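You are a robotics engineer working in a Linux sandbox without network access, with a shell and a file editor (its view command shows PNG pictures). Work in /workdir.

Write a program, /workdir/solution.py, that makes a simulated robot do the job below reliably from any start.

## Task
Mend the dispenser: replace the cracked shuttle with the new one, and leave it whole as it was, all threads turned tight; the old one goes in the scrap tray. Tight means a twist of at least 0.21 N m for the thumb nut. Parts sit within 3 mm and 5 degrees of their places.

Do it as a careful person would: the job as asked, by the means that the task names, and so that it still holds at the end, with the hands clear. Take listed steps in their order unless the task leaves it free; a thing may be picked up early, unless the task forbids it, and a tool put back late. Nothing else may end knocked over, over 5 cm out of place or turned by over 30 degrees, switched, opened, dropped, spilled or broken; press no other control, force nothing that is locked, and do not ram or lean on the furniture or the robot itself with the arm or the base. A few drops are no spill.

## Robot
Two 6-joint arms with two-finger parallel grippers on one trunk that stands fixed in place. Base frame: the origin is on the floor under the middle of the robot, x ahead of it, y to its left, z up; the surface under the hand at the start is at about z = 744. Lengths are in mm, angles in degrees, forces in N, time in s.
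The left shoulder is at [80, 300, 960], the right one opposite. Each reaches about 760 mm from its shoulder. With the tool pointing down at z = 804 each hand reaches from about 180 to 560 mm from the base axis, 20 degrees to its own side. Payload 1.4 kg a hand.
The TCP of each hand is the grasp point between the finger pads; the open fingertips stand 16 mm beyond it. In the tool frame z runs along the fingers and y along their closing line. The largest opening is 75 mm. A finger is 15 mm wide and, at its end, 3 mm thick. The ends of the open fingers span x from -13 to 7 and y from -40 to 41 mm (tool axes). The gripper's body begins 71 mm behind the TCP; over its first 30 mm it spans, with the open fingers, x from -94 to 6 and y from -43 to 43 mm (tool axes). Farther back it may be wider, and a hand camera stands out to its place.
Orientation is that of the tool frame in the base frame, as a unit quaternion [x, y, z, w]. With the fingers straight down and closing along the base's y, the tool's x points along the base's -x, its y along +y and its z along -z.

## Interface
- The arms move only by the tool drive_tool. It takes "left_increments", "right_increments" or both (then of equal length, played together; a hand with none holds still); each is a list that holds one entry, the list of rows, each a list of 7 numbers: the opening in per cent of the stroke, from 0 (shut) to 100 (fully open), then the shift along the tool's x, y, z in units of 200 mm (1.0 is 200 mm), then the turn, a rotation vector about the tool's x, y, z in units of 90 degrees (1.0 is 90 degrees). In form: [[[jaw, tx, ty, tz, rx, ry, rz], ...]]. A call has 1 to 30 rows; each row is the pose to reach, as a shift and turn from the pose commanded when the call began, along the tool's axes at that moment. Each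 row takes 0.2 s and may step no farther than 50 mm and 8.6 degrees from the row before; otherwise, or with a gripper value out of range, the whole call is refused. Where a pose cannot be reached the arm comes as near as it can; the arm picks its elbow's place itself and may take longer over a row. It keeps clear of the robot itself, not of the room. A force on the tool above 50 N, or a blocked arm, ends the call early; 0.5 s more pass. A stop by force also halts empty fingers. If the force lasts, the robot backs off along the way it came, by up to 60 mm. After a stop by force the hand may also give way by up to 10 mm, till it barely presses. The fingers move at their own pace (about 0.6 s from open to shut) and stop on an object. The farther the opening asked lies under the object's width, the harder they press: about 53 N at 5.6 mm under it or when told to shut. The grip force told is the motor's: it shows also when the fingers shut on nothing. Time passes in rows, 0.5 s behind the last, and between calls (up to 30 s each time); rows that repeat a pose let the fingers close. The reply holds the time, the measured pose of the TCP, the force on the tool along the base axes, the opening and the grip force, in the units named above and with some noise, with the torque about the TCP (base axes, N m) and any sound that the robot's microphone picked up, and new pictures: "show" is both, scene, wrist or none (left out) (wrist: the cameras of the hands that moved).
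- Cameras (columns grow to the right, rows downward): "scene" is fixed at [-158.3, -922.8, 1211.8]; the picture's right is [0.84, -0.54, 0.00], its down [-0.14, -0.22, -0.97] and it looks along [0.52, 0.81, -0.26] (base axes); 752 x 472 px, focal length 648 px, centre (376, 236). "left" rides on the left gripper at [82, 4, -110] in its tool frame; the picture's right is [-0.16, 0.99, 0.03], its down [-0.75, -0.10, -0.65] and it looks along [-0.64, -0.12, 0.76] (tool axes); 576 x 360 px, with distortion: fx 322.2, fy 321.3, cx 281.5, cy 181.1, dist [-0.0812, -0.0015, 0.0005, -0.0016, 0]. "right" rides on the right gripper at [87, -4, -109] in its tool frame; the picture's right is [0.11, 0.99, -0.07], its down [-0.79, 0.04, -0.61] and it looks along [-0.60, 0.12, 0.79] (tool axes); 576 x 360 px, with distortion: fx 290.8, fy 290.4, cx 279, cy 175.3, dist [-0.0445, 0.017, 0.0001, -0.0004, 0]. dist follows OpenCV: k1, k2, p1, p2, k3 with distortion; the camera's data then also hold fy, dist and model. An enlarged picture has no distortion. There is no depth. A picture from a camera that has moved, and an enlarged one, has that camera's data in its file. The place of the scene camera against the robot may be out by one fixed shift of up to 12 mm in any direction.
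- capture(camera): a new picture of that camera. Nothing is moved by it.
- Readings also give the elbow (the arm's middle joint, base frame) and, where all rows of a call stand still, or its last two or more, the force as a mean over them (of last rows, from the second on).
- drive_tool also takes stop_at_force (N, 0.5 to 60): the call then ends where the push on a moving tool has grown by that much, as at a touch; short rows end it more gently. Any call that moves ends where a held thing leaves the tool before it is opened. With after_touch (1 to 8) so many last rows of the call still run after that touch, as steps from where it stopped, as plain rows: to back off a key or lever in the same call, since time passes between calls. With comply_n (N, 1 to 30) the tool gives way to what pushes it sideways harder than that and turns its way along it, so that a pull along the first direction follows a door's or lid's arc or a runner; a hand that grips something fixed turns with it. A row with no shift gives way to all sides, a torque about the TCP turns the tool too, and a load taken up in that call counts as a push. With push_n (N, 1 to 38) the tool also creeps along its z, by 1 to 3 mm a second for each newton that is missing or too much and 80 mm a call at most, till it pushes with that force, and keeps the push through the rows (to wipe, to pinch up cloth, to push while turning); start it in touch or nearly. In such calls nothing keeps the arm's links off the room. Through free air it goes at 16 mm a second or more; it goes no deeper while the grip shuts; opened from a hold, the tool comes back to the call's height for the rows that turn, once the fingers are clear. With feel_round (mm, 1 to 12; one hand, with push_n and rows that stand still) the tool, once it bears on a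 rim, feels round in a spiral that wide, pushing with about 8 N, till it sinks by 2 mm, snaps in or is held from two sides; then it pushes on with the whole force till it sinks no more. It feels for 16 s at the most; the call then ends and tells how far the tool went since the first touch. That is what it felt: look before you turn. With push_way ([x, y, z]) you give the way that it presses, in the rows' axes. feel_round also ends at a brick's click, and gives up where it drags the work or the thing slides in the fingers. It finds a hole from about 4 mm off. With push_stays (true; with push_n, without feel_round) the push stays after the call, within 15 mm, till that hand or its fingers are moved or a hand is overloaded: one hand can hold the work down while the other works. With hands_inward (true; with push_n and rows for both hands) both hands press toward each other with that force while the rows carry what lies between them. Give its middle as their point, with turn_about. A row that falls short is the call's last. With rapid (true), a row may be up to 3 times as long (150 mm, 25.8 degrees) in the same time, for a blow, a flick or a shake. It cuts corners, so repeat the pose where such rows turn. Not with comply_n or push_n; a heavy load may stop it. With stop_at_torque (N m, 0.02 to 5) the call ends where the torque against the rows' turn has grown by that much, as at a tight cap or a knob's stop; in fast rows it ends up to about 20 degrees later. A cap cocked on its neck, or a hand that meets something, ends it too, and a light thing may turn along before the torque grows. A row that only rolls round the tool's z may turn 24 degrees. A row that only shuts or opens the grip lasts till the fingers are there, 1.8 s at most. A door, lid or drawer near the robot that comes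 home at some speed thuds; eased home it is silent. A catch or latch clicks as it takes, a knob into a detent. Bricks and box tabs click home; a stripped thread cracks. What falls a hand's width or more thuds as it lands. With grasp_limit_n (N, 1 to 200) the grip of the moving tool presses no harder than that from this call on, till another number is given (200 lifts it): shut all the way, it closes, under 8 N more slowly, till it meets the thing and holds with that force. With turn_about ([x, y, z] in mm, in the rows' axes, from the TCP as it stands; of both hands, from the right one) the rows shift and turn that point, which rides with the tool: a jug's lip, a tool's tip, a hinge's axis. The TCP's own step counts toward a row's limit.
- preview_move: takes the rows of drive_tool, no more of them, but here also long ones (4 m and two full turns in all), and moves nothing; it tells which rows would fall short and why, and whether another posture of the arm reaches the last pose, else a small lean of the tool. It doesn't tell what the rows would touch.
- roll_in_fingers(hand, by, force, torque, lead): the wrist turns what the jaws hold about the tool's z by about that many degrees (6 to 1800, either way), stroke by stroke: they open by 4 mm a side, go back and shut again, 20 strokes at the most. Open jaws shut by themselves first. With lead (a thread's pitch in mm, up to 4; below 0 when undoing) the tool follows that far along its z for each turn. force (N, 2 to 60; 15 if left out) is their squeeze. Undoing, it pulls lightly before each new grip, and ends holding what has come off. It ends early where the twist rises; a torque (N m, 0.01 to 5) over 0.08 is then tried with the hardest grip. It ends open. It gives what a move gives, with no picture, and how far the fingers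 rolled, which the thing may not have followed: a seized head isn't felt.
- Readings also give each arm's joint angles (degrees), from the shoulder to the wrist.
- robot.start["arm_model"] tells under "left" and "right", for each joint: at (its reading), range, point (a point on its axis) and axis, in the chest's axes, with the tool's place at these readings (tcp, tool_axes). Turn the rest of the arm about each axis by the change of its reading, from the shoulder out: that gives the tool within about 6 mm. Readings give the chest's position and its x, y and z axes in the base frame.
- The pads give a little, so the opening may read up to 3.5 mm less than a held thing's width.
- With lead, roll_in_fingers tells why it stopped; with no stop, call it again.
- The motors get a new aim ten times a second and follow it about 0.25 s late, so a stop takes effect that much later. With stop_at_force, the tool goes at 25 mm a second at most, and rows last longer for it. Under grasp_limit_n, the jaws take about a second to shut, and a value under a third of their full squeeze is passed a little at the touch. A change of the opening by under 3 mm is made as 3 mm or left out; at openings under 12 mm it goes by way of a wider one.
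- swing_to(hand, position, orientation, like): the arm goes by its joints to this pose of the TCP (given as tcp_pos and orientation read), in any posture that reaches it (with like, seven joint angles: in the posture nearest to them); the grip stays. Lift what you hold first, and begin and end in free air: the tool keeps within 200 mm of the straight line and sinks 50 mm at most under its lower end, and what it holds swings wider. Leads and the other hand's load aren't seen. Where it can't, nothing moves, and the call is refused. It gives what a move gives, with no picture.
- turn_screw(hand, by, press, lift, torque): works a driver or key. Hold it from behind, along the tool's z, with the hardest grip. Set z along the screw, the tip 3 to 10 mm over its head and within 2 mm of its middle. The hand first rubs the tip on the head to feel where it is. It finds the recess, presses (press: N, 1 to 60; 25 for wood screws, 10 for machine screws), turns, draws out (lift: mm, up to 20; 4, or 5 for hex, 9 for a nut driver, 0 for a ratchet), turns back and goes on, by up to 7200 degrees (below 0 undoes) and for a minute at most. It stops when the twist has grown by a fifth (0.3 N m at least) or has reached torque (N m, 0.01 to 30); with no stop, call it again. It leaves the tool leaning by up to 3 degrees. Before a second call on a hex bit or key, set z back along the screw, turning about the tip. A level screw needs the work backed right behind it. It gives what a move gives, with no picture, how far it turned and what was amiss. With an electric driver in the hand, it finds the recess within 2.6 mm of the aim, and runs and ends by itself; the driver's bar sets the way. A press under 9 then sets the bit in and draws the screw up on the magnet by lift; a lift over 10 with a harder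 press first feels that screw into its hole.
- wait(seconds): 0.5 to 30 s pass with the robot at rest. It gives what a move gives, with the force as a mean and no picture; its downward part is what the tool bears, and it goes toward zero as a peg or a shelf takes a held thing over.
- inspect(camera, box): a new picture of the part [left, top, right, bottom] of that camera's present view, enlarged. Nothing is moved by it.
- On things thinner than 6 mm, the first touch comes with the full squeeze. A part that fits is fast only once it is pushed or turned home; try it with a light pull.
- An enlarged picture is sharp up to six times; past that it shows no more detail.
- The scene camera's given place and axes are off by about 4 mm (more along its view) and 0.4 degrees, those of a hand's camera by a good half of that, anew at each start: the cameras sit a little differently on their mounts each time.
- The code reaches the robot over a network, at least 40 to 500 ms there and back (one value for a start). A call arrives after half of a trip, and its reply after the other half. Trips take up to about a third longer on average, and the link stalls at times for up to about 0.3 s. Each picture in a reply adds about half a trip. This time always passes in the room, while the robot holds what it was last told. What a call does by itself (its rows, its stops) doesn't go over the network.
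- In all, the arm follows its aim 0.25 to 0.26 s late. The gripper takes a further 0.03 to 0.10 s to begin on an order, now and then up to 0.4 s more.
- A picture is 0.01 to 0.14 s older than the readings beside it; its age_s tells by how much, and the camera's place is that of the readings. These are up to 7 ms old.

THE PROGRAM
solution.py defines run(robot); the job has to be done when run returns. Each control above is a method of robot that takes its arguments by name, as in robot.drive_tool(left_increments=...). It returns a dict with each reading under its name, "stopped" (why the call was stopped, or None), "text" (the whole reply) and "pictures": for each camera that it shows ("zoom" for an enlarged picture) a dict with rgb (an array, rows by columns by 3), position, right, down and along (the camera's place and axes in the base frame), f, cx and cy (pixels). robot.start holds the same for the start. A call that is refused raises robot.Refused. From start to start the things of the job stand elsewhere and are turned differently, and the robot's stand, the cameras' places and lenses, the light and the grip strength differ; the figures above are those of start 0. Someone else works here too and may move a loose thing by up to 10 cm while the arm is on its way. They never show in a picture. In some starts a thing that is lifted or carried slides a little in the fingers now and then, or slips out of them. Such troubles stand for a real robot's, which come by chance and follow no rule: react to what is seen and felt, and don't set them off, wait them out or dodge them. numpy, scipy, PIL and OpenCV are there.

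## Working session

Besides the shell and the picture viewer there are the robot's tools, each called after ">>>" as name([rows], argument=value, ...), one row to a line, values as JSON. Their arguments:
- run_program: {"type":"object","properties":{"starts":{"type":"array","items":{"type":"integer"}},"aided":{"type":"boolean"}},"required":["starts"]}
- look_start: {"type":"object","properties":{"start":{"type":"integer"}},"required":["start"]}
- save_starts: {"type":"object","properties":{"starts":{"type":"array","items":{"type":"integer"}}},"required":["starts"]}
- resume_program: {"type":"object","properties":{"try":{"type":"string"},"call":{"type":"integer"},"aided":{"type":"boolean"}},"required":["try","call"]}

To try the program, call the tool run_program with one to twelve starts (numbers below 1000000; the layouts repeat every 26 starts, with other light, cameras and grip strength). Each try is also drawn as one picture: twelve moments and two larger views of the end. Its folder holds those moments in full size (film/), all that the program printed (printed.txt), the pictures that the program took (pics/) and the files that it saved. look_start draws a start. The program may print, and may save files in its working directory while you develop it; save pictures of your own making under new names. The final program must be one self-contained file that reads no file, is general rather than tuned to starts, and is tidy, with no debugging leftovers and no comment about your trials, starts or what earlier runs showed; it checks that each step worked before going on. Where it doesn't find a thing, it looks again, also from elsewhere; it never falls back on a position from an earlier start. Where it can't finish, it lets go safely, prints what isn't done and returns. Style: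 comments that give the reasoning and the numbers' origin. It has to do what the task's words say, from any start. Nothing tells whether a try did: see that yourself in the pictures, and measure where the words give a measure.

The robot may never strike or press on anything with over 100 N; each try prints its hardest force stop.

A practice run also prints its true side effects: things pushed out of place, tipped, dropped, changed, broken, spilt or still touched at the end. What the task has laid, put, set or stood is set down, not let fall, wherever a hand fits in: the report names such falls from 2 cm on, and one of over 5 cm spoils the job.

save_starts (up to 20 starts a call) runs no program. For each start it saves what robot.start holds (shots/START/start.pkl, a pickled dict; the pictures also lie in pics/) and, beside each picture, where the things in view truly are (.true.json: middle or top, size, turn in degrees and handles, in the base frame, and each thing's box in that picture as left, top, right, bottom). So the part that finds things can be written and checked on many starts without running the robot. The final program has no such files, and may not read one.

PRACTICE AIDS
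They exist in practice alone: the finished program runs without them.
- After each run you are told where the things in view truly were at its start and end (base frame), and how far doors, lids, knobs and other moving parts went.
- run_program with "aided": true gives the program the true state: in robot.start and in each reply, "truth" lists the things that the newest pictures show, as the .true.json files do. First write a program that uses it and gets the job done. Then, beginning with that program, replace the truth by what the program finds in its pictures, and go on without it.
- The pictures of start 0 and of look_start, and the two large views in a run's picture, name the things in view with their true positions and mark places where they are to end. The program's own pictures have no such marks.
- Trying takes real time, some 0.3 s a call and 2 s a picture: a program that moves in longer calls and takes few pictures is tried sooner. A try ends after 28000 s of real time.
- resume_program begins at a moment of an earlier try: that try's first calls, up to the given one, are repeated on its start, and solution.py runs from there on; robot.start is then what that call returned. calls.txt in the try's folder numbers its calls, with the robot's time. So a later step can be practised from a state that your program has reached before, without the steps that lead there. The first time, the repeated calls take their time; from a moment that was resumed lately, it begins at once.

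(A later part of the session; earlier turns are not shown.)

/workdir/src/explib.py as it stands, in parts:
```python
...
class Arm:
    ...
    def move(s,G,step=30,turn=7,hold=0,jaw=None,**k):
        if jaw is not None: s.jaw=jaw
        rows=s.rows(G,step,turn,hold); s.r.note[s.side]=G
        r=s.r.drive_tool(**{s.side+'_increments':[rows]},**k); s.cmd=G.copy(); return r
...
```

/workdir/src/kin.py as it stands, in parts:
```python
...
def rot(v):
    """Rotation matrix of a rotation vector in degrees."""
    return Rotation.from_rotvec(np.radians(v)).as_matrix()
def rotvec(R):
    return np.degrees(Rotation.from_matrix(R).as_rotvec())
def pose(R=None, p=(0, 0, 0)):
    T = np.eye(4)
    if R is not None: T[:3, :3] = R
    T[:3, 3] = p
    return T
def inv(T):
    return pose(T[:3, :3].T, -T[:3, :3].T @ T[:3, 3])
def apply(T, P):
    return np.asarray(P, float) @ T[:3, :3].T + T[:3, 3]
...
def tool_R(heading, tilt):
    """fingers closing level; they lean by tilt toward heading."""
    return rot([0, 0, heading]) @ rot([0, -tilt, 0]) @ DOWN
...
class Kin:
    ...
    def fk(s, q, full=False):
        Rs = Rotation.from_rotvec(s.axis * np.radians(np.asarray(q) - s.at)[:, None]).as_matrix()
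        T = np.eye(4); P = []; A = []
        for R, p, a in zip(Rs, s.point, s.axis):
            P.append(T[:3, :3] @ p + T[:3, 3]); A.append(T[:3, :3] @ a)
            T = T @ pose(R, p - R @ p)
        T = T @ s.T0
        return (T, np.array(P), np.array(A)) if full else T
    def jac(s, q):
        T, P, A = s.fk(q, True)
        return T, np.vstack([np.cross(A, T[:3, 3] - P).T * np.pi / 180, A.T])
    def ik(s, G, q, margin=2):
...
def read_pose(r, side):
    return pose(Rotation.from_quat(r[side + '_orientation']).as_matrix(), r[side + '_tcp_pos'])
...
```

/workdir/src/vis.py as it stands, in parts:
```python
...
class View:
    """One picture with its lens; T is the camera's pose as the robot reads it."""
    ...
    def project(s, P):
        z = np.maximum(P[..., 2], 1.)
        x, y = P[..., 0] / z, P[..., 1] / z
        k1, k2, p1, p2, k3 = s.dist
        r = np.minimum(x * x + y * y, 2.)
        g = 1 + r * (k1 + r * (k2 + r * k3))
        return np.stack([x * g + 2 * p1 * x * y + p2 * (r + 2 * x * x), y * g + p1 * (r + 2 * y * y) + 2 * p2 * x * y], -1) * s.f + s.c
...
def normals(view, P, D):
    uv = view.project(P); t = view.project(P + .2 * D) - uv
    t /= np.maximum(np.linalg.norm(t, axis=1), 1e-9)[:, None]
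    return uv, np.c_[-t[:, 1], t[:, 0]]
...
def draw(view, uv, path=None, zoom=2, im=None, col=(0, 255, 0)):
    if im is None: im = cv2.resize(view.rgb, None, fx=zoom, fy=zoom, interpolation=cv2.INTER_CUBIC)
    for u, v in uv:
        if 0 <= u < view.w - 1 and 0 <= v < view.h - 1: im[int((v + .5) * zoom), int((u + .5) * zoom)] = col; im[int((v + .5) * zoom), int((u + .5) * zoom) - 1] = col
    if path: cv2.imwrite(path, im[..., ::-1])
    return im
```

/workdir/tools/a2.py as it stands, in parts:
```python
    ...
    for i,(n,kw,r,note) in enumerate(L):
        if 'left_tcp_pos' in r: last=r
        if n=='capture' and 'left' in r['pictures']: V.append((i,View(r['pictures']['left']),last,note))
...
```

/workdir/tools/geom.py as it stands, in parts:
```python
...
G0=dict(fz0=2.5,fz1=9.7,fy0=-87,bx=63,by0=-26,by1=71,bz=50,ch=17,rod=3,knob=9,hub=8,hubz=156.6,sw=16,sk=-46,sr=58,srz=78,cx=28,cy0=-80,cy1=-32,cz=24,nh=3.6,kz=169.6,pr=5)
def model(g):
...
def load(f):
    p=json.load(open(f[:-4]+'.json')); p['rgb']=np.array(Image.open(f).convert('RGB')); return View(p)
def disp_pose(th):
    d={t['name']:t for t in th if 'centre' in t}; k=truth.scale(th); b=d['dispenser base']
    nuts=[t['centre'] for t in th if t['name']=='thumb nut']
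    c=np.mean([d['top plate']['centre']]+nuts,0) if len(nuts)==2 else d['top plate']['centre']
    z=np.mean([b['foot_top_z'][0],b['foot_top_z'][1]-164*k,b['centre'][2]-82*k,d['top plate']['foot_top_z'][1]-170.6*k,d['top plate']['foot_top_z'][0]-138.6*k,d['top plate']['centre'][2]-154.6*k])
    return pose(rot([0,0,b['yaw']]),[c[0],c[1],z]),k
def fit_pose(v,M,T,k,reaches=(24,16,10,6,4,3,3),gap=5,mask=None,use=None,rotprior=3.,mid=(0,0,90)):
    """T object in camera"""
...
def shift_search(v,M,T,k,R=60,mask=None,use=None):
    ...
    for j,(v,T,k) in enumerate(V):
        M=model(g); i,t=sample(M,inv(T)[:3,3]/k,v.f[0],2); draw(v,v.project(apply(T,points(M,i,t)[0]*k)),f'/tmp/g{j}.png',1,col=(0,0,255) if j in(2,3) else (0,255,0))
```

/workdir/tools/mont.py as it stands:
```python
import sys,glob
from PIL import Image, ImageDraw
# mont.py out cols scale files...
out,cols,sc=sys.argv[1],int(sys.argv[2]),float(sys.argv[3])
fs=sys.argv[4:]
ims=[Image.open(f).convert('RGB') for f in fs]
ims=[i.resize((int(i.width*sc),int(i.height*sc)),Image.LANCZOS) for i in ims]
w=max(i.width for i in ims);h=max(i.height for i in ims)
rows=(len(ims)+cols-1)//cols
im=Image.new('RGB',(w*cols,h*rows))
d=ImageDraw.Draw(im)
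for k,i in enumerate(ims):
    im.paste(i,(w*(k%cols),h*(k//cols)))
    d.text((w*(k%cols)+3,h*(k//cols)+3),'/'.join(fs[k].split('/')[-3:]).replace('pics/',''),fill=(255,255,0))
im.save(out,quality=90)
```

View /tmp/a.jpg

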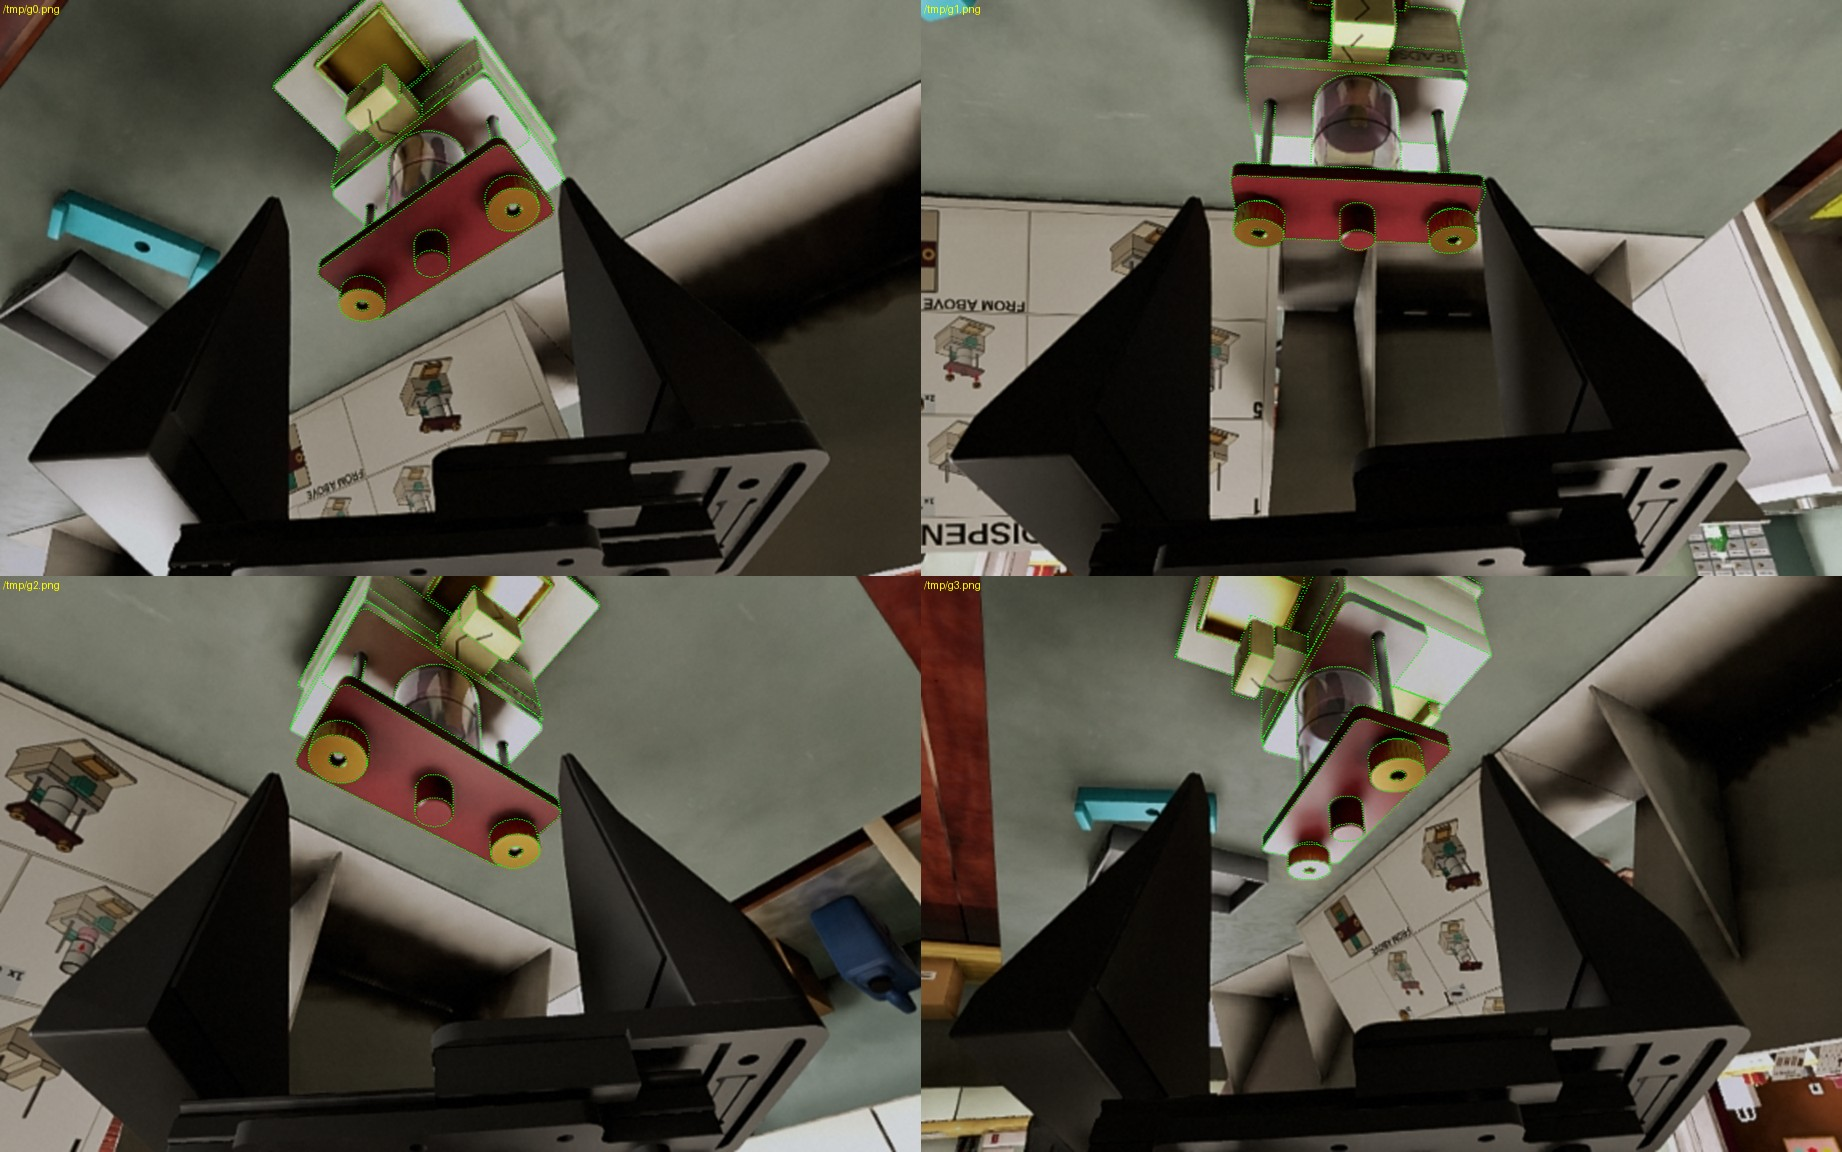

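```bash
cd /workdir && cat > tools/a3.py <<'E'
from geom import *
import pickle
from scipy.optimize import least_squares
for run in ['005_start16','005_start23']:
    st,out=pickle.load(open('/tmp/poses_'+run+'.pkl','rb')); K=Kin(st,'left'); O,k=disp_pose(st['truth'])
    X=[inv(o['Tr'])@o['read'] for o in out]; print('mount sd',np.std([x[:3,3] for x in X],0), np.mean([x[:3,3] for x in X],0))
    X0=pose(Rotation.from_matrix([x[:3,:3] for x in X]).mean().as_matrix(),np.mean([x[:3,3] for x in X],0))
    print('fk-read',np.std([K.fk(o['q'])[:3,3]-o['Tr'][:3,3] for o in out],0))
    for o in out: o['qr']=K.ik(o['read']@inv(X0),o['q'],0)[0]
    def res(x,raw=False):
        r=[]
        for o in out[:26]:
            C=K.fk(o['qr']+x[:6])@X0@pose(rot(x[9:12]),x[6:9])
            T=inv(o['C'])@O; T[:3,3]*=1+x[16]
            Oe=O@pose(rot([0,0,x[15]]),x[12:15]); mid=pose(None,[0,0,120])
            E=inv(Oe@mid)@C@T@mid
            r.append(np.r_[E[:3,3],rotvec(E[:3,:3])])
        r=np.array(r)
        if raw: return r
        return np.r_[(r/[.7,.7,.7,.2,.2,.2]).ravel(),x/np.r_[[3]*6,[1.5]*3,[.2]*3,[.5]*3,.4,.01]]
    s=least_squares(res,np.zeros(17)); print(s.x, np.sqrt(np.diag(np.linalg.inv(s.jac.T@s.jac))), s.x[16]*100); print(res(s.x,True).std(0))
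E
cd tools && python3 a3.py
```

```text
mount sd [0.18 0.25 0.19] [  81.29    3.9  -111.63]
fk-read [0.21 0.25 0.24]
[-1.27  0.92 -0.28  2.11 -2.55 -0.11 -1.33  3.52  0.21  0.2   0.14  0.18 -2.03 -2.42 -0.58  0.38  0.  ] [0.08 0.11 0.22 0.19 0.05 0.29 0.59 0.66 1.1  0.06 0.13 0.16 0.46 0.45 0.49 0.21 0.  ] 0.2760739029372612
[0.95 1.02 0.81 0.1  0.12 0.2 ]
mount sd [0.19 0.17 0.16] [  76.42    9.44 -109.51]
fk-read [0.24 0.24 0.25]
[-0.06 -1.09  1.08 -1.96 -0.38  0.57 -1.95 -2.17  0.52 -0.21 -0.09 -0.    0.56  3.2   0.19  0.06 -0.  ] [0.08 0.1  0.21 0.18 0.05 0.27 0.55 0.61 1.09 0.05 0.13 0.15 0.49 0.39 0.49 0.19 0.  ] -0.48516913792826233
[0.43 0.41 1.13 0.09 0.1  0.16]
```

```bash
cd /workdir && cat > tools/build_exp.sh <<'E'
#!/bin/bash
cd /workdir
( cat src/kin.py; grep -v '^from kin' src/vis.py; sed -n '/^G0=/,/^if __name__/p' tools/geom.py | grep -v '^if __name__' | sed 's/truth.scale/scale/'; sed -n '/^def scale/,/^if __name__/p' tools/truth.py | grep -v '^if __name__'; cat src/explib.py "$@" ) > solution.py
E
chmod +x tools/build_exp.sh
cat > src/e2lib.py <<'E'
np.set_printoptions(precision=2,suppress=True,linewidth=200)
def note(R,*a): print('>>',*a,file=R.f); R.f.flush()
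def crude_mask(v,Tr,w):
    X=inv(v.T)@Tr; m=np.ones((v.h,v.w),np.uint8)
    for sg in(1,-1):
        P=np.array([[7,0,16],[7,3,16],[-3,0,16],[-60,0,-70],[7,0,-70],[7,28,-70],[-60,28,-70]],float); P[:,1]=(P[:,1]+w/2)*sg
        cv2.fillConvexPoly(m,cv2.convexHull(v.project(apply(X,P)).astype(np.int32)),0)
    P=np.array([[x,y,z] for x in(7,-90) for y in(-70,70) for z in(-66,-110)],float)
    cv2.fillConvexPoly(m,cv2.convexHull(v.project(apply(X,P)).astype(np.int32)),0)
    return cv2.erode(m,np.ones((9,9)))>0
class Servo:
    def __init__(s,R,A,O,k): s.R,s.A,s.O,s.k=R,A,O,k; s.E=np.eye(4); s.M=model(G0); s.dp=np.zeros(3); s.dR=np.eye(3); s.first=True; s.use=None; s.dm=np.zeros(3)
    def true(s): T=s.A.T; return pose(s.dR@T[:3,:3],T[:3,3]+s.dp)
    def look(s):
        v=View(s.R.capture(camera=s.A.side)['pictures'][s.A.side]); Tr=s.A.T; X=pose(None,s.dm)@inv(Tr)@v.T
        mask=crude_mask(v,Tr,s.R.last[s.A.side+'_gripper_width'])
        T=shift_search(v,s.M,inv(s.true()@X)@s.O,s.k,45 if s.first else 20,mask,s.use); s.first=False
        T,o=fit_pose(v,s.M,T,s.k,(8,6,4,3,2,1.5,1.5),3,mask,s.use,rotprior=.5)
        Tt=s.O@inv(T)@inv(X); s.dp=Tt[:3,3]-Tr[:3,3]; s.dR=Tt[:3,:3]@Tr[:3,:3].T; s.v=v; s.Tc=T
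        note(s.R,'look',round(o['W'].mean(),2),len(o['W']),'dp',s.dp,'dR',rotvec(s.dR),'tcp in obj',apply(inv(s.O),Tt[:3,3]))
        return Tt
    def go(s,G,**k): return s.A.move(pose(s.dR.T@G[:3,:3],G[:3,3]-s.dp),**k)
    def servo(s,G,n=4,tol=.5):
        for j in range(n):
            T=s.look(); e=G[:3,3]-T[:3,3]; w=rotvec(G[:3,:3]@T[:3,:3].T); note(s.R,'err',e,w)
            if np.abs(e).max()<tol and np.abs(w).max()<.6 or j==n-1: return
            c=s.A.cmd; s.A.move(pose(rot(w*.8)@c[:3,:3],c[:3,3]+e*.8))
def shift(A,d,**k): return A.move(pose(A.cmd[:3,:3],A.cmd[:3,3]+d),**k)
E
cat > src/e2.py <<'E'
def main(R):
    L=Arm(R,'left'); Rr=Arm(R,'right'); O,k=disp_pose(R.start['truth'])
    L.move(pose(tool_R(10,-25),[350,420,900])); Rr.move(pose(tool_R(0,-25),[350,-370,860]))
    for A in(L,Rr):
        for j in(100,66,33,0):
            A.move(A.cmd,jaw=j,hold=2); R.capture(camera=A.side); R.inspect(camera=A.side,box=[120,60,456,270])
    L.move(pose(tool_R(0,0),[330,100,1000]),jaw=100)
    Rr.move(pose(tool_R(90,50),[350,-90,1010]),jaw=100)
    for h in(0,-45,-90,45):
        L.move(pose(tool_R(h,0),[330,100,1000])); R.inspect(camera='right',box=[120,60,456,270])
    Rr.move(pose(tool_R(0,0),[330,-300,1000]))
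    S=Servo(R,L,O,k)
    yaw=rotvec(O[:3,:3])[2]
    c=apply(O,[0,0,149*k])
    S.go(pose(tool_R(yaw,0),c+[0,0,70])); S.look()
    S.servo(pose(tool_R(yaw,0),c+[0,0,45]))
    S.go(pose(tool_R(yaw,0),c),step=10); S.servo(pose(tool_R(yaw,0),c))
    L.move(L.cmd,jaw=0,hold=3); S.look()
    for j in range(8):
        r=shift(L,[0,0,3],hold=3); S.look()
        if r['left_ft_force'][2]<-30 or r['stopped']: break
    for j in range(j+1):
        shift(L,[0,0,-3],hold=3); S.look()
    L.move(L.cmd,jaw=100,hold=3); shift(L,[0,0,50]); S.look()
E
tools/build_exp.sh src/e2lib.py src/e2.py
cat > tools/brief.py <<'E'
import sys,re
side=sys.argv[2] if len(sys.argv)>2 else 'left'
out=''
for l in open(sys.argv[1]+'/log.txt'):
    l=l.rstrip()
    if l.startswith('#'):
        if 'capture' in l: continue
        out+='\n'+re.sub(r" real.*|[{}':]|_increments",'',l)
    elif l.startswith('>>'): out+='\n    '+l[3:]
    elif l.startswith(side+'_'):
        k,v=l[len(side)+1:].split(':',1)
        if k in('orientation','elbow','joint angles'): continue
        out+=' '+{'tcp_pos':'p','ft_force':'F','mean force':'mF','ft_torque':'M','gripper_width':'w','grip_force':'g'}.get(k,k)+v.replace(' ','')
    elif l.startswith(('left','right','chest','head','taken')): pass
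    else: out+=' '+l.replace('time_s: ','t')
print(out)
E
```

```text
(no output)
```

>>> run_program(starts=[23], aided=true)

```text
start 23: the program ran to its end; ended at 77 s after 91 calls; force stops 0; side effects: none; picture: runs/006_start23/film.png
truly, at the start (base frame, mm): dispenser base middle [470.0, 229.0, 823.0], turned -90.0 degrees; shuttle middle [409.0, -14.0, 760.0], turned 108.0 degrees; guide plate middle [475.0, 229.0, 812.0], turned -90.0 degrees; pink hopper cone middle [475.0, 229.0, 821.0], turned -90.0 degrees; hopper tube middle [475.0, 229.0, 849.0], turned -90.0 degrees; top plate middle [475.0, 229.0, 891.0], turned -90.0 degrees; thumb nut middle [475.0, 276.0, 896.0], turned -90.0 degrees; thumb nut middle [476.0, 182.0, 896.0], turned -90.0 degrees; cracked shuttle middle [478.0, 229.0, 807.0], turned -90.0 degrees; scrap tray top [460.0, -132.0, 750.0], turned -97.0 degrees; scrap tray middle [460.0, -132.0, 760.0], turned -97.0 degrees; folded pink t-shirt middle [424.0, -621.0, 776.0], turned -90.0 degrees; folded pink t-shirt middle [428.0, -628.0, 756.0], turned -93.0 degrees; spinner leaflet middle [772.0, 394.0, 884.0], turned 89.0 degrees; kit leaflet middle [746.0, -544.0, 884.0], turned 75.0 degrees; dispenser leaflet middle [759.0, -46.0, 884.0], turned -91.0 degrees
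truly, at the end (base frame, mm): dispenser base middle [470.0, 229.0, 823.0], turned -90.0 degrees; shuttle middle [409.0, -14.0, 760.0], turned 108.0 degrees; guide plate middle [475.0, 229.0, 812.0], turned -90.0 degrees; pink hopper cone middle [476.0, 229.0, 821.0], turned -90.0 degrees; hopper tube middle [475.0, 229.0, 849.0], turned -90.0 degrees; top plate middle [475.0, 229.0, 891.0], turned -90.0 degrees; thumb nut middle [475.0, 276.0, 896.0], turned -90.0 degrees; thumb nut middle [476.0, 182.0, 896.0], turned -90.0 degrees; cracked shuttle middle [478.0, 229.0, 807.0], turned -90.0 degrees; scrap tray top [460.0, -132.0, 750.0], turned -97.0 degrees; scrap tray middle [460.0, -132.0, 760.0], turned -97.0 degrees; spinner leaflet middle [772.0, 394.0, 884.0], turned 89.0 degrees; dispenser leaflet middle [759.0, -46.0, 884.0], turned -91.0 degrees; folded pink t-shirt middle [424.0, -621.0, 776.0], turned -90.0 degrees; folded pink t-shirt middle [428.0, -628.0, 756.0], turned -93.0 degrees
```

```bash
cd /workdir && python3 tools/brief.py runs/006_start23 | tail -n 62 | cut -c1-190; python3 tools/mont.py /tmp/a.jpg 3 .85 $(ls runs/006_start23/pics/*zoom.png | sed -n '1p;3p;4p;5p;7p;9,12p')
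```

```text
#38 drive_tool left 20 t39.1 p[473.5,220.5,958.5] F[-8.4,1.4,-2.6] M[-0.01,-0.09,0.04] w75.0 g0.2
    look 0.71 390 dp [-4.15 -2.17 -0.06] dR [-0.98 -1.7   0.42] tcp in obj [ 10.67  -5.98 212.49]
    look 0.71 391 dp [-4.11 -2.13 -0.11] dR [-1.01 -1.68  0.42] tcp in obj [ 10.63  -5.95 212.43]
    err [  5.95  10.63 -27.57] [0.83 3.46 0.05]
#41 drive_tool left 1 t40.2 p[478.5,230.1,937.1] F[0.5,-0.2,0.8] M[0.04,0.03,0.04] w75.0 g0.0
    look 0.72 543 dp [-4.17 -1.52 -0.06] dR [-0.84 -1.72  0.4 ] tcp in obj [  0.42  -1.   191.09]
    err [ 1.    0.42 -6.23] [0.03 0.75 0.08]
#43 drive_tool left 1 t41.1 p[479.8,230.2,932.3] F[-10.9,2.7,-3.2] M[0.04,-0.05,-0.01] w75.0 g0.0
    look 0.71 554 dp [-4.19 -1.85  0.2 ] dR [-0.88 -1.84  0.32] tcp in obj [  0.65   0.28 186.54]
    err [-0.28  0.65 -1.68] [-0.01  0.3   0.08]
#45 drive_tool left 1 t42.1 p[480.7,231.1,932.2] F[5.4,-2.4,2.1] M[0.05,0.05,0.06] w75.0 g0.0
    look 0.72 557 dp [-4.17 -2.22 -0.72] dR [-0.85 -1.69  0.38] tcp in obj [  0.12   1.2  185.53]
    err [-1.2   0.12 -0.67] [-0.04  0.31  0.02]
#47 drive_tool left 5 t43.8 p[480.1,224.8,886.0] F[7.9,-1.1,0.9] M[-0.01,0.04,-0.02] w75.0 g0.0
    look 0.68 664 dp [-4.12  0.4  -0.54] dR [-0.93 -1.81  0.64] tcp in obj [  3.8    0.65 139.51]
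    err [-0.65  3.8   0.36] [0.11 1.49 0.24]
#49 drive_tool left 1 t44.8 p[478.7,227.1,887.6] F[6.1,-1.0,-0.4] M[-0.04,0.03,0.06] w75.0 g0.1
    look 0.68 656 dp [-3.92 -1.23 -0.55] dR [-0.9  -1.86  0.49] tcp in obj [  3.13  -0.55 141.09]
    err [ 0.55  3.13 -1.23] [-0.16  0.97  0.31]
#51 drive_tool left 1 t45.7 p[479.0,228.4,887.6] F[-9.0,1.7,-2.3] M[0.03,-0.04,0.04] w75.0 g0.0
    look 0.68 659 dp [-4.14 -1.95 -0.26] dR [-0.88 -2.    0.35] tcp in obj [  2.55  -0.48 141.38]
    err [ 0.48  2.55 -1.52] [-0.02  0.3   0.62]
#53 drive_tool left 1 t46.7 p[480.1,231.7,887.1] F[-1.4,0.3,0.5] M[-0.02,-0.03,-0.01] w75.0 g0.1
    look 0.69 680 dp [-3.94 -1.59 -0.49] dR [-0.88 -1.95  0.43] tcp in obj [ -1.11   0.83 140.66]
    err [-0.83 -1.11 -0.79] [ 0.07  0.17 -0.1 ]
#55 drive_tool left 4 t48.4 p[476.9,231.6,886.7] F[-2.4,0.5,0.3] mF[-2.9,0.54,-0.01] M[-0.14,-0.03,-0.03] w48.4 g56.0
    look 0.65 617 dp [-4.35 -1.77 -0.97] dR [-0.91 -1.81  0.46] tcp in obj [ -0.83  -2.78 139.78]
#57 drive_tool left 4 t49.9 p[476.7,231.1,886.8] F[-4.4,1.4,-2.2] mF[-5.64,1.45,-2.64] M[0.05,-0.06,-0.04] w48.4 g57.0
    look 0.66 618 dp [-4.17 -1.3  -1.07] dR [-0.91 -1.86  0.51] tcp in obj [ -0.8   -2.81 139.77]
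#59 drive_tool left 4 t51.5 p[476.4,231.4,886.9] F[-6.1,1.2,-3.9] mF[-6.46,1.57,-4.79] M[0.15,-0.17,-0.06] w48.4 g55.9
    look 0.66 616 dp [-3.71 -1.28 -0.85] dR [-0.92 -1.93  0.47] tcp in obj [ -1.12  -2.64 140.09]
#61 drive_tool left 4 t53.0 p[476.2,231.2,887.0] F[-9.1,2.7,-6.7] mF[-9.5,2.81,-6.67] M[0.14,-0.26,-0.09] w48.4 g56.0
    look 0.66 618 dp [-3.4  -1.27 -1.13] dR [-0.97 -2.02  0.53] tcp in obj [ -0.93  -2.53 139.91]
#63 drive_tool left 4 t54.6 p[476.8,231.3,887.5] F[-4.6,1.8,-6.0] mF[-6.74,2.18,-7.08] M[0.04,-0.32,-0.04] w48.4 g56.2
    look 0.66 619 dp [-4.04 -1.39 -1.44] dR [-0.97 -2.28  0.5 ] tcp in obj [ -0.91  -2.57 140.11]
#65 drive_tool left 4 t56.2 p[476.7,231.4,887.6] F[-7.1,2.1,-6.9] mF[-8.05,2.31,-8.4] M[0.14,-0.32,0.03] w48.4 g56.0
    look 0.66 618 dp [-3.84 -1.64 -1.56] dR [-1.01 -2.32  0.51] tcp in obj [ -0.76  -2.47 140.08]
#67 drive_tool left 4 t57.7 p[477.2,231.3,888.0] F[-3.8,1.8,-7.2] mF[-6.32,1.77,-8.76] M[0.03,-0.33,0.02] w48.4 g55.7
    look 0.66 618 dp [-4.36 -1.65 -2.1 ] dR [-0.99 -2.58  0.49] tcp in obj [ -0.65  -2.49 139.95]
#69 drive_tool left 4 t59.4 p[476.8,230.9,888.5] F[-6.3,2.4,-9.1] mF[-7.1,2.58,-10.21] M[0.16,-0.29,0.0] w48.4 g56.0
    look 0.65 621 dp [-4.17 -1.27 -2.31] dR [-1.01 -2.58  0.54] tcp in obj [ -0.63  -2.7  140.24]
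#71 drive_tool left 4 t61.0 p[477.1,230.6,888.8] F[-5.8,1.9,-10.1] mF[-8.12,2.81,-11.36] M[0.13,-0.21,0.05] w48.4 g55.7
    look 0.66 619 dp [-4.56 -0.74 -2.5 ] dR [-1.   -2.76  0.45] tcp in obj [ -0.86  -2.79 140.34]
#73 drive_tool left 4 t62.5 p[477.4,230.5,888.7] F[-4.3,1.7,-7.9] mF[-4.89,2.08,-7.97] M[0.01,-0.37,-0.03] w48.4 g56.0
    look 0.66 618 dp [-4.82 -0.64 -2.52] dR [-1.   -2.82  0.45] tcp in obj [ -0.86  -2.76 140.22]
#75 drive_tool left 4 t64.1 p[477.5,230.1,888.5] F[0.4,0.7,-5.3] mF[0.78,0.45,-5.14] M[0.05,-0.32,-0.03] w48.4 g55.6
    look 0.66 621 dp [-4.92 -0.41 -2.3 ] dR [-0.99 -2.75  0.48] tcp in obj [ -0.69  -2.75 140.24]
#77 drive_tool left 4 t65.6 p[477.8,230.3,888.4] F[1.2,0.5,-3.8] mF[0.62,-0.19,-3.45] M[-0.03,-0.47,-0.06] w48.4 g55.4
    look 0.66 619 dp [-5.2  -0.24 -2.24] dR [-0.95 -2.66  0.45] tcp in obj [ -1.06  -2.73 140.21]
#79 drive_tool left 4 t67.2 p[478.0,230.1,888.0] F[3.9,-1.3,-2.6] mF[3.2,-0.54,-1.06] M[-0.1,-0.54,-0.09] w48.4 g56.1
    look 0.66 620 dp [-5.43 -0.   -2.03] dR [-0.91 -2.56  0.44] tcp in obj [ -1.1   -2.76 140.02]
#81 drive_tool left 4 t68.7 p[478.2,230.4,887.8] F[5.8,-1.2,0.6] mF[4.43,-1.59,0.63] M[-0.07,-0.57,-0.12] w48.4 g55.8
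    look 0.67 619 dp [-5.85 -0.51 -1.82] dR [-0.91 -2.46  0.38] tcp in obj [ -0.89  -2.99 140.03]
#83 drive_tool left 4 t70.2 p[477.8,231.0,887.2] F[-0.5,-0.7,-0.5] mF[0.78,-1.13,-0.13] M[0.05,-0.62,-0.08] w48.4 g56.1
    look 0.66 616 dp [-4.79 -1.02 -1.34] dR [-0.93 -2.2   0.33] tcp in obj [ -0.98  -2.32 139.9 ]
#85 drive_tool left 4 t71.8 p[477.7,231.4,887.0] F[1.4,-1.5,0.9] mF[2.49,-1.65,1.11] M[0.02,-0.65,-0.1] w48.4 g56.6
    look 0.67 619 dp [-4.93 -1.48 -1.02] dR [-0.91 -2.05  0.27] tcp in obj [ -0.92  -2.57 140.03]
#87 drive_tool left 4 t73.4 p[477.6,230.9,886.9] F[3.5,-1.4,3.5] mF[3.0,-1.1,3.43] M[-0.11,-0.67,-0.13] w48.4 g56.0
    look 0.66 619 dp [-4.71 -1.03 -0.82] dR [-0.94 -1.99  0.34] tcp in obj [ -0.87  -2.45 140.13]
#89 drive_tool left 4 t75.5 p[477.3,230.8,887.0] F[-2.4,-0.3,-0.4] mF[-3.3,0.68,-0.78] M[-0.02,-0.01,0.05] w75.0 g0.0
#90 drive_tool left 2 t76.5 p[477.8,230.4,931.7] F[-1.2,0.3,-3.5] M[-0.01,-0.04,-0.02] w75.0 g0.2
    look 0.71 564 dp [-3.56  0.15 -1.03] dR [-0.95 -1.75  0.43] tcp in obj [ -1.55  -1.09 184.71]
```

View /tmp/a.jpg

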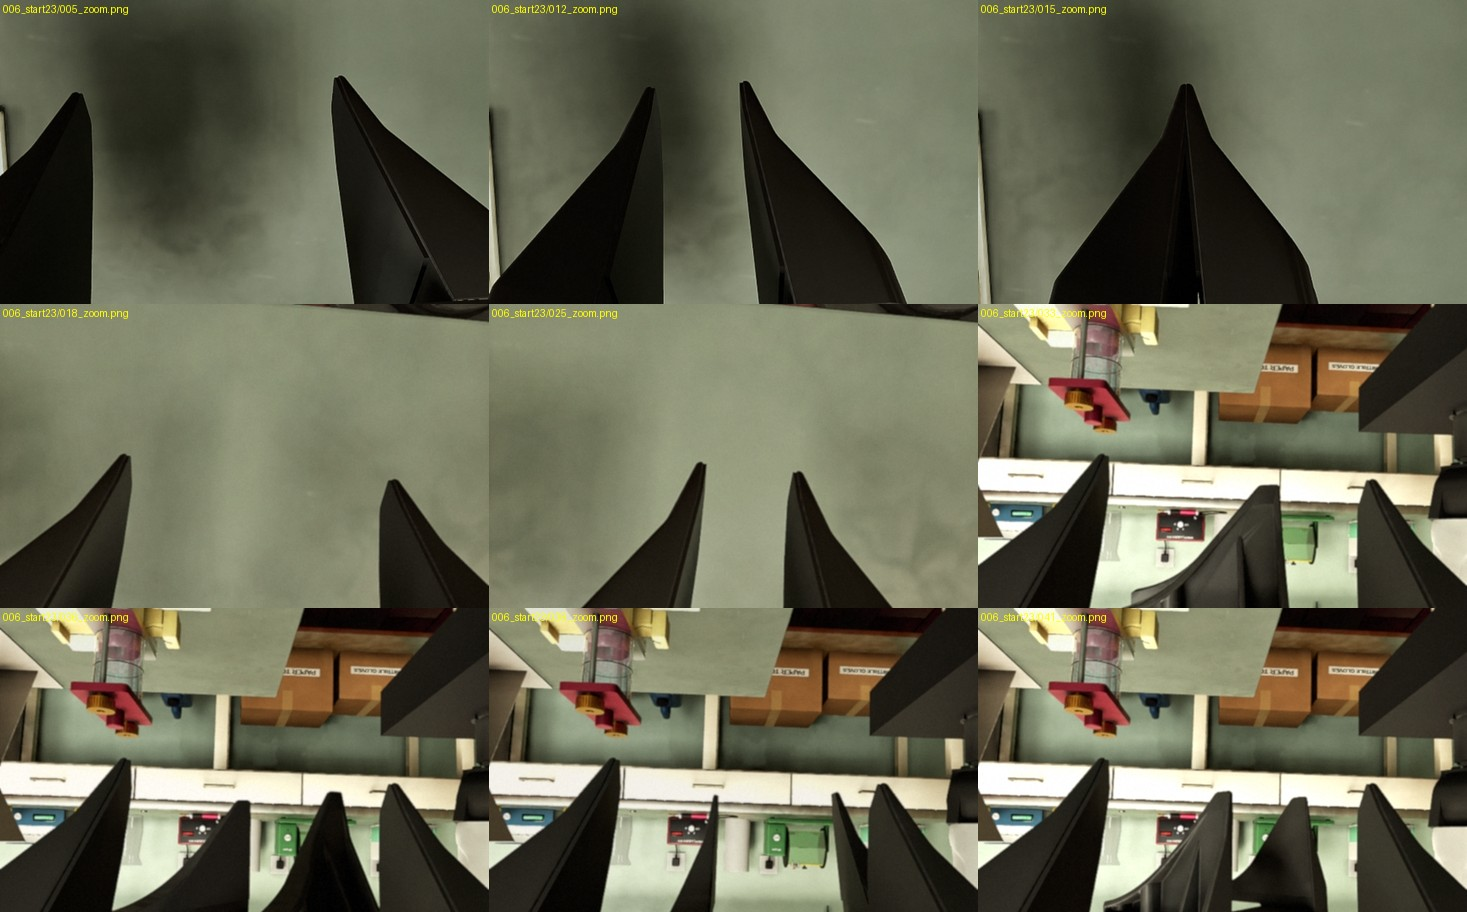

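```bash
cd /workdir && cat > tools/a4.py <<'E'
from geom import *
import pickle
from scipy.optimize import least_squares
L=pickle.load(open('/workdir/runs/006_start23/log.pkl','rb'))
V=[];last=L[0][2]
for i,(n,kw,r,note) in enumerate(L[:28]):
    if 'left_tcp_pos' in r: last=r
    if n in('inspect','capture'):
        side=kw['camera']; v=View(list(r['pictures'].values())[0]); V.append(dict(v=v,X=inv(read_pose(last,side))@v.T,w=last[side+'_gripper_width'],g=('23',side),z=n=='inspect'))
for s in range(26):
    d=pickle.load(open(f'/workdir/shots/{s}/start.pkl','rb'))
    for side in('left','right'):
        v=View(d['pictures'][side]); V.append(dict(v=v,X=inv(read_pose(d,side))@v.T,w=d[side+'_gripper_width'],g=(str(s),side),z=False))
print([e['w'] for e in V[:16]])
# outline from the outer base, over the tip, down the inner far edge
P0=np.array([[6,26,-42],[6,8,-6],[5,3,15],[5,1,16.2],[-2,0,15.5],[-13,0,3],[-25,0,-18],[-42,0,-40.]])
groups=sorted({e['g'] for e in V}); off={g:np.zeros(6) for g in groups}
for g in groups:
    Xs=[e['X'] for e in V if e['g']==g]; X=pose(Rotation.from_matrix([x[:3,:3] for x in Xs]).mean().as_matrix(),np.mean([x[:3,3] for x in Xs],0))
    for e in V:
        if e['g']==g: e['X']=X
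ns=[18,12,3,4,8,10,10]; si=np.concatenate([[j]*n for j,n in enumerate(ns)]); st=np.concatenate([(np.arange(n)+.5)/n for n in ns])
def pts(P,e,o):
    D=P[si+1]-P[si]; Q=P[si]+st[:,None]*D+[0,e['w']/2,0]; D=D/np.linalg.norm(D,axis=1)[:,None]
    Q=np.vstack([Q,Q*[1,-1,1]]); D=np.vstack([D,-D*[1,-1,1]]); T=inv(pose(None,o[:3])@e['X']@pose(rot(o[3:])))
    return apply(T,Q),D@T[:3,:3].T
def signed(v,uv,n,reach):
    o=np.arange(-reach-1,reach+1.01,.5); m=(uv[:,None]+o[None,:,None]*n[:,None]).astype(np.float32)
    lum=cv2.GaussianBlur(v.rgb.astype(np.float32).mean(2),(0,0),.7)
    a=cv2.remap(lum,m[...,0],m[...,1],cv2.INTER_CUBIC,borderMode=cv2.BORDER_REPLICATE)
    g=(a[:,2:]-a[:,:-2]); gg=g[:,1:-1]*(np.minimum.accumulate(a,1)[:,:-4]<60)/(a[:,:-4]+30); j=gg.argmax(1)+1; I=np.arange(len(j))
    for _ in range(3): j=np.clip(j+(g[I,np.minimum(j+1,g.shape[1]-1)]>g[I,j]),1,g.shape[1]-2)
    A,B,C=g[I,j-1],g[I,j],g[I,j+1]
    return o[1:-1][j]+np.clip(.25*(A-C)/np.minimum(A-2*B+C,-1e-6),-.5,.5),B*(gg.max(1)>0)
P=P0.copy()
for rnd,reach in enumerate([16,14,12,10,8,6,5,4,3,3,2,2,2,2]):
    N=P.size+6*len(groups); H=np.zeros((N,N)); b=np.zeros(N)
    pw=np.ones(P.shape)/3**2; pw[:4,0]=1; pw[4:,1]=1;pw[[0,6,7],2]=10; H[:P.size,:P.size]+=np.diag(pw.ravel()); b[:P.size]+=(pw*(P0-P)).ravel()
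    for gi,g in enumerate(groups):
        w=1/np.r_[[1.5]*3,[.2]*3]**2; sl=np.arange(6)+P.size+6*gi; H[sl,sl]+=w; b[sl]-=w*off[g]
    rs=[]
    for e in V:
        v=e['v']; o=off[e['g']]; Q,D=pts(P,e,o); uv,n=normals(v,Q,D); rc=int(reach*(1.7 if e['z'] else 1))
        r,s=signed(v,uv,n,rc); W=(s>6)*((uv>3).all(1)&(uv<[v.w-4,v.h-4]).all(1))/(1+(r/(rc*.3))**2)**2/(rc*.3)**2*.3
        f=lambda P,o:((v.project(pts(P,e,o)[0])-uv)*n).sum(1)
        Jm=np.stack([f(P+.05*d.reshape(P.shape),o) for d in np.eye(P.size)]+[f(P,o+.05*d) for d in np.eye(6)],1)*20
        sl=np.r_[np.arange(P.size),np.arange(6)+P.size+6*groups.index(e['g'])]
        H[np.ix_(sl,sl)]+=Jm.T@(Jm*W[:,None]); b[sl]+=Jm.T@(W*r); rs.append(np.median(np.abs(r[W>0])))
    d=np.linalg.solve(H,b); P+=d[:P.size].reshape(P.shape)
    for gi,g in enumerate(groups): off[g]+=d[P.size+6*gi:][:6]
print(P); print(np.array(rs)); A=np.array([off[g] for g in groups]); print(A.mean(0),A.std(0)); print(off['23','left'],off['23','right'],off['16','left'])
C=np.linalg.inv(H[P.size:,P.size:]); gi=groups.index(('23','left')); print(np.sqrt(np.diag(C))[6*gi:6*gi+6])
for j,k in enumerate([1,5,7,16]):
    e=V[k]; draw(e['v'],e['v'].project(pts(P,e,off[e['g']])[0]),f'/tmp/g{j}.png',1)
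E
cd tools && python3 a4.py && python3 mont.py /tmp/a.jpg 2 1.3 /tmp/g[0-3].png
```

```text
[75.0, 75.0, 49.9, 49.9, 25.1, 25.1, 0.0, 0.0, 75.0, 75.0, 49.9, 49.9, 25.1, 25.1, 0.0, 0.0]
[[  5.98  19.85 -42.03]
 [  5.94   7.46 -12.41]
 [  5.86   2.59  15.01]
 [  5.02   0.16  15.17]
 [ -4.98   0.03  14.82]
 [-17.16   0.     1.3 ]
 [-34.6    1.19 -17.91]
 [-52.97   2.18 -39.89]]
[0.08 0.15 0.08 0.16 0.13 0.19 2.5  1.75 0.12 0.26 0.2  0.25 0.18 0.15 2.29 1.84 0.18 0.09 0.11 0.29 0.1  0.11 0.07 0.08 0.1  0.1  0.09 0.31 0.08 0.12 0.08 0.06 0.07 0.45 0.2  0.13 0.11 0.14 0.11
 0.1  0.09 0.09 0.18 0.09 0.14 0.26 0.08 0.16 0.11 0.09 0.13 0.28 0.06 0.1  0.09 0.11 0.09 0.1  0.07 0.09 0.16 0.11 0.09 0.15 0.24 0.09 0.09 0.28]
[ 0.1  -0.27 -0.03 -0.   -0.02 -0.02] [1.79 1.43 2.07 0.07 0.06 0.1 ]
[ 0.29 -2.39  0.2  -0.03 -0.04 -0.08] [-1.8   1.97  2.89  0.22 -0.08  0.06] [-0.86 -1.29  0.25  0.01 -0.04  0.06]
[0.13 0.19 0.16 0.08 0.08 0.04]
```

View /tmp/a.jpg

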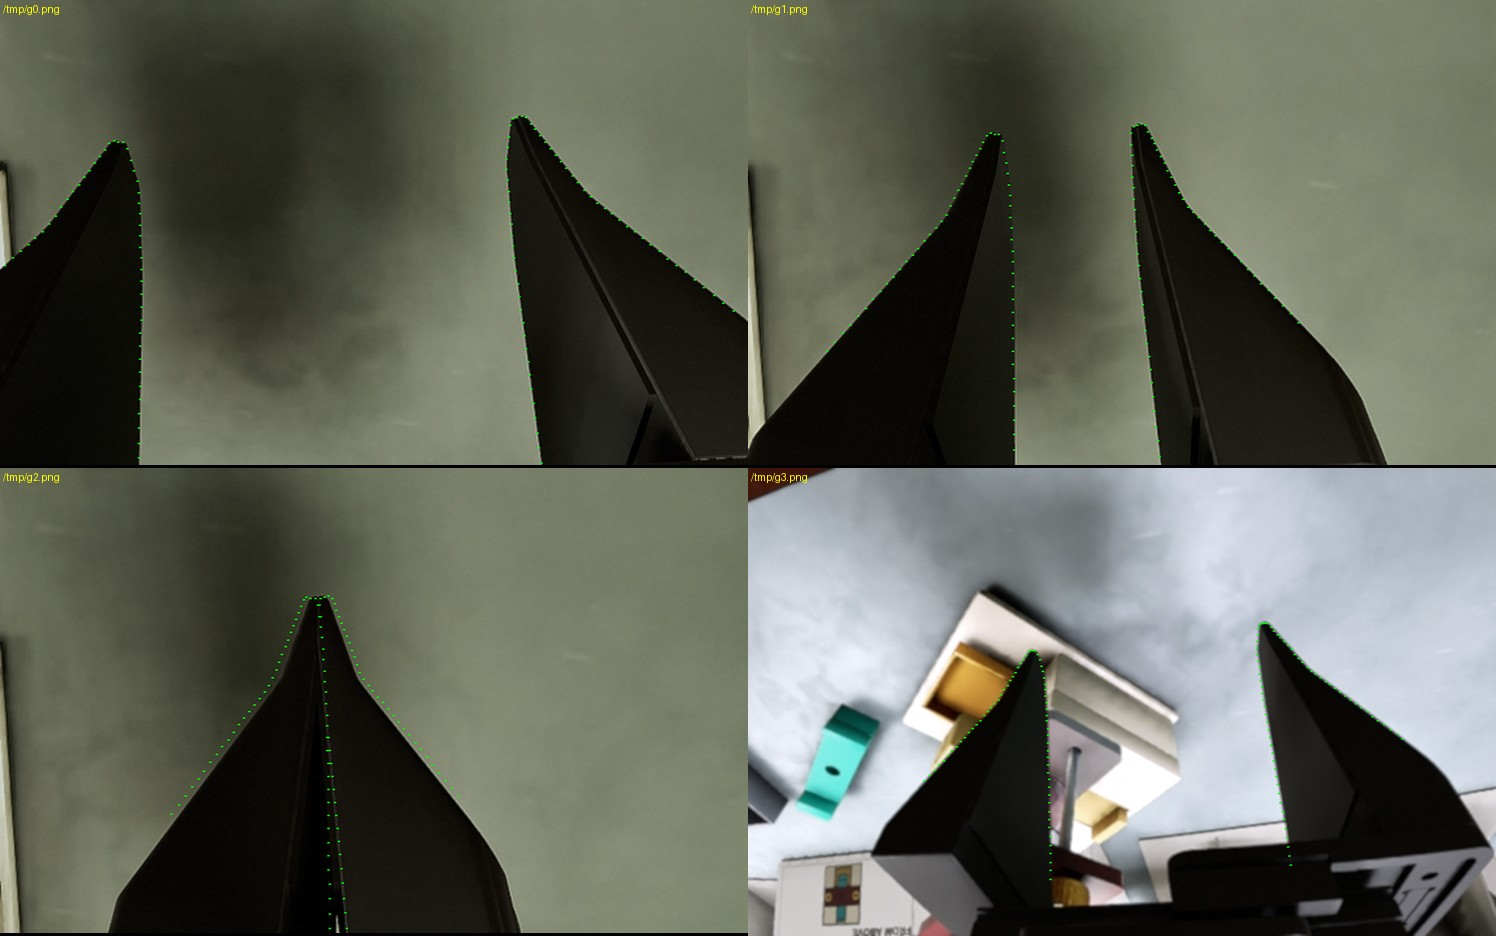

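```bash
cd /workdir && cat > src/e3.py <<'E'
def main(R):
    L=Arm(R,'left'); Rr=Arm(R,'right'); O,k=disp_pose(R.start['truth'])
    def tru(*names):
        r=R.capture(camera='scene'); note(R,[(t['name'],t['centre'],t['yaw'],t['tilt']) for t in r['truth'] if t['name'] in names])
    shift(L,[-30,0,80])
    S=Servo(R,L,O,k); S.dm=np.array([.29,-2.39,.2])
    yaw=rotvec(O[:3,:3])[2]
    c=apply(O,[0,0,149*k])
    S.go(pose(tool_R(yaw,10),c+[0,0,60])); S.look()
    S.servo(pose(tool_R(yaw,10),c+[0,0,45]),2)
    S.go(pose(tool_R(yaw,10),c),step=10); S.servo(pose(tool_R(yaw,10),c),2)
    L.move(L.cmd,jaw=0,hold=3)
    for j in range(5):
        r=shift(L,[0,0,15],hold=3); tru('dispenser base')
        if r['left_ft_force'][2]<-30 or r['stopped'] or L.T[2,3]>c[2]+15: break
    shift(L,[0,0,-15*(j+1)],step=5,hold=3); tru('dispenser base')
    L.move(L.cmd,jaw=100,hold=3); shift(L,[0,0,50])
    O,k=disp_pose(R.capture(camera='scene')['truth']); S.O=O; S.look()
    n=apply(O,[-50*k,0,152.6*k+18])
    L.jaw=55
    S.go(pose(tool_R(-70,0),n+[0,0,20])); S.servo(pose(tool_R(-70,0),n+[0,0,20]),2)
    S.go(pose(tool_R(-70,0),n),step=8); S.servo(pose(tool_R(-70,0),n),5)
    tru('thumb nut')
    for j in range(4):
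        R.roll_in_fingers(hand='left',by=-360,force=30,torque=1,lead=-1); tru('thumb nut','dispenser base'); S.look()
E
tools/build_exp.sh src/e2lib.py src/e3.py
```

```text
(no output)
```

>>> run_program(starts=[23], aided=true)

```text
start 23: the program ran to its end; ended at 153 s after 54 calls; force stops 0; side effects: mend cover is still touched; mend nut was turned back after it was tightened; picture: runs/007_start23/film.png
truly, at the start (base frame, mm): dispenser base middle [470.0, 229.0, 823.0], turned -90.0 degrees; shuttle middle [409.0, -14.0, 760.0], turned 108.0 degrees; guide plate middle [475.0, 229.0, 812.0], turned -90.0 degrees; pink hopper cone middle [475.0, 229.0, 821.0], turned -90.0 degrees; hopper tube middle [475.0, 229.0, 849.0], turned -90.0 degrees; top plate middle [475.0, 229.0, 891.0], turned -90.0 degrees; thumb nut middle [475.0, 276.0, 896.0], turned -90.0 degrees; thumb nut middle [476.0, 182.0, 896.0], turned -90.0 degrees; cracked shuttle middle [478.0, 229.0, 807.0], turned -90.0 degrees; scrap tray top [460.0, -132.0, 750.0], turned -97.0 degrees; scrap tray middle [460.0, -132.0, 760.0], turned -97.0 degrees; folded pink t-shirt middle [424.0, -621.0, 776.0], turned -90.0 degrees; folded pink t-shirt middle [428.0, -628.0, 756.0], turned -93.0 degrees; spinner leaflet middle [772.0, 394.0, 884.0], turned 89.0 degrees; kit leaflet middle [746.0, -544.0, 884.0], turned 75.0 degrees; dispenser leaflet middle [759.0, -46.0, 884.0], turned -91.0 degrees
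truly, at the end (base frame, mm): dispenser base middle [449.0, 227.0, 823.0], turned -90.0 degrees; shuttle middle [409.0, -14.0, 760.0], turned 108.0 degrees; guide plate middle [455.0, 227.0, 812.0], turned -90.0 degrees; pink hopper cone middle [455.0, 227.0, 821.0], turned -90.0 degrees; hopper tube middle [454.0, 227.0, 849.0], turned -89.0 degrees; top plate middle [455.0, 227.0, 891.0], turned -91.0 degrees; thumb nut middle [455.0, 274.0, 897.0], turned 79.0 degrees; thumb nut middle [454.0, 180.0, 896.0], turned -90.0 degrees; cracked shuttle middle [458.0, 227.0, 807.0], turned -90.0 degrees; scrap tray top [460.0, -132.0, 750.0], turned -97.0 degrees; scrap tray middle [460.0, -132.0, 760.0], turned -97.0 degrees; folded pink t-shirt middle [424.0, -621.0, 776.0], turned -90.0 degrees; folded pink t-shirt middle [428.0, -628.0, 756.0], turned -93.0 degrees; spinner leaflet middle [772.0, 394.0, 884.0], turned 89.0 degrees; kit leaflet middle [746.0, -544.0, 884.0], turned 75.0 degrees; dispenser leaflet middle [759.0, -46.0, 884.0], turned -91.0 degrees
```

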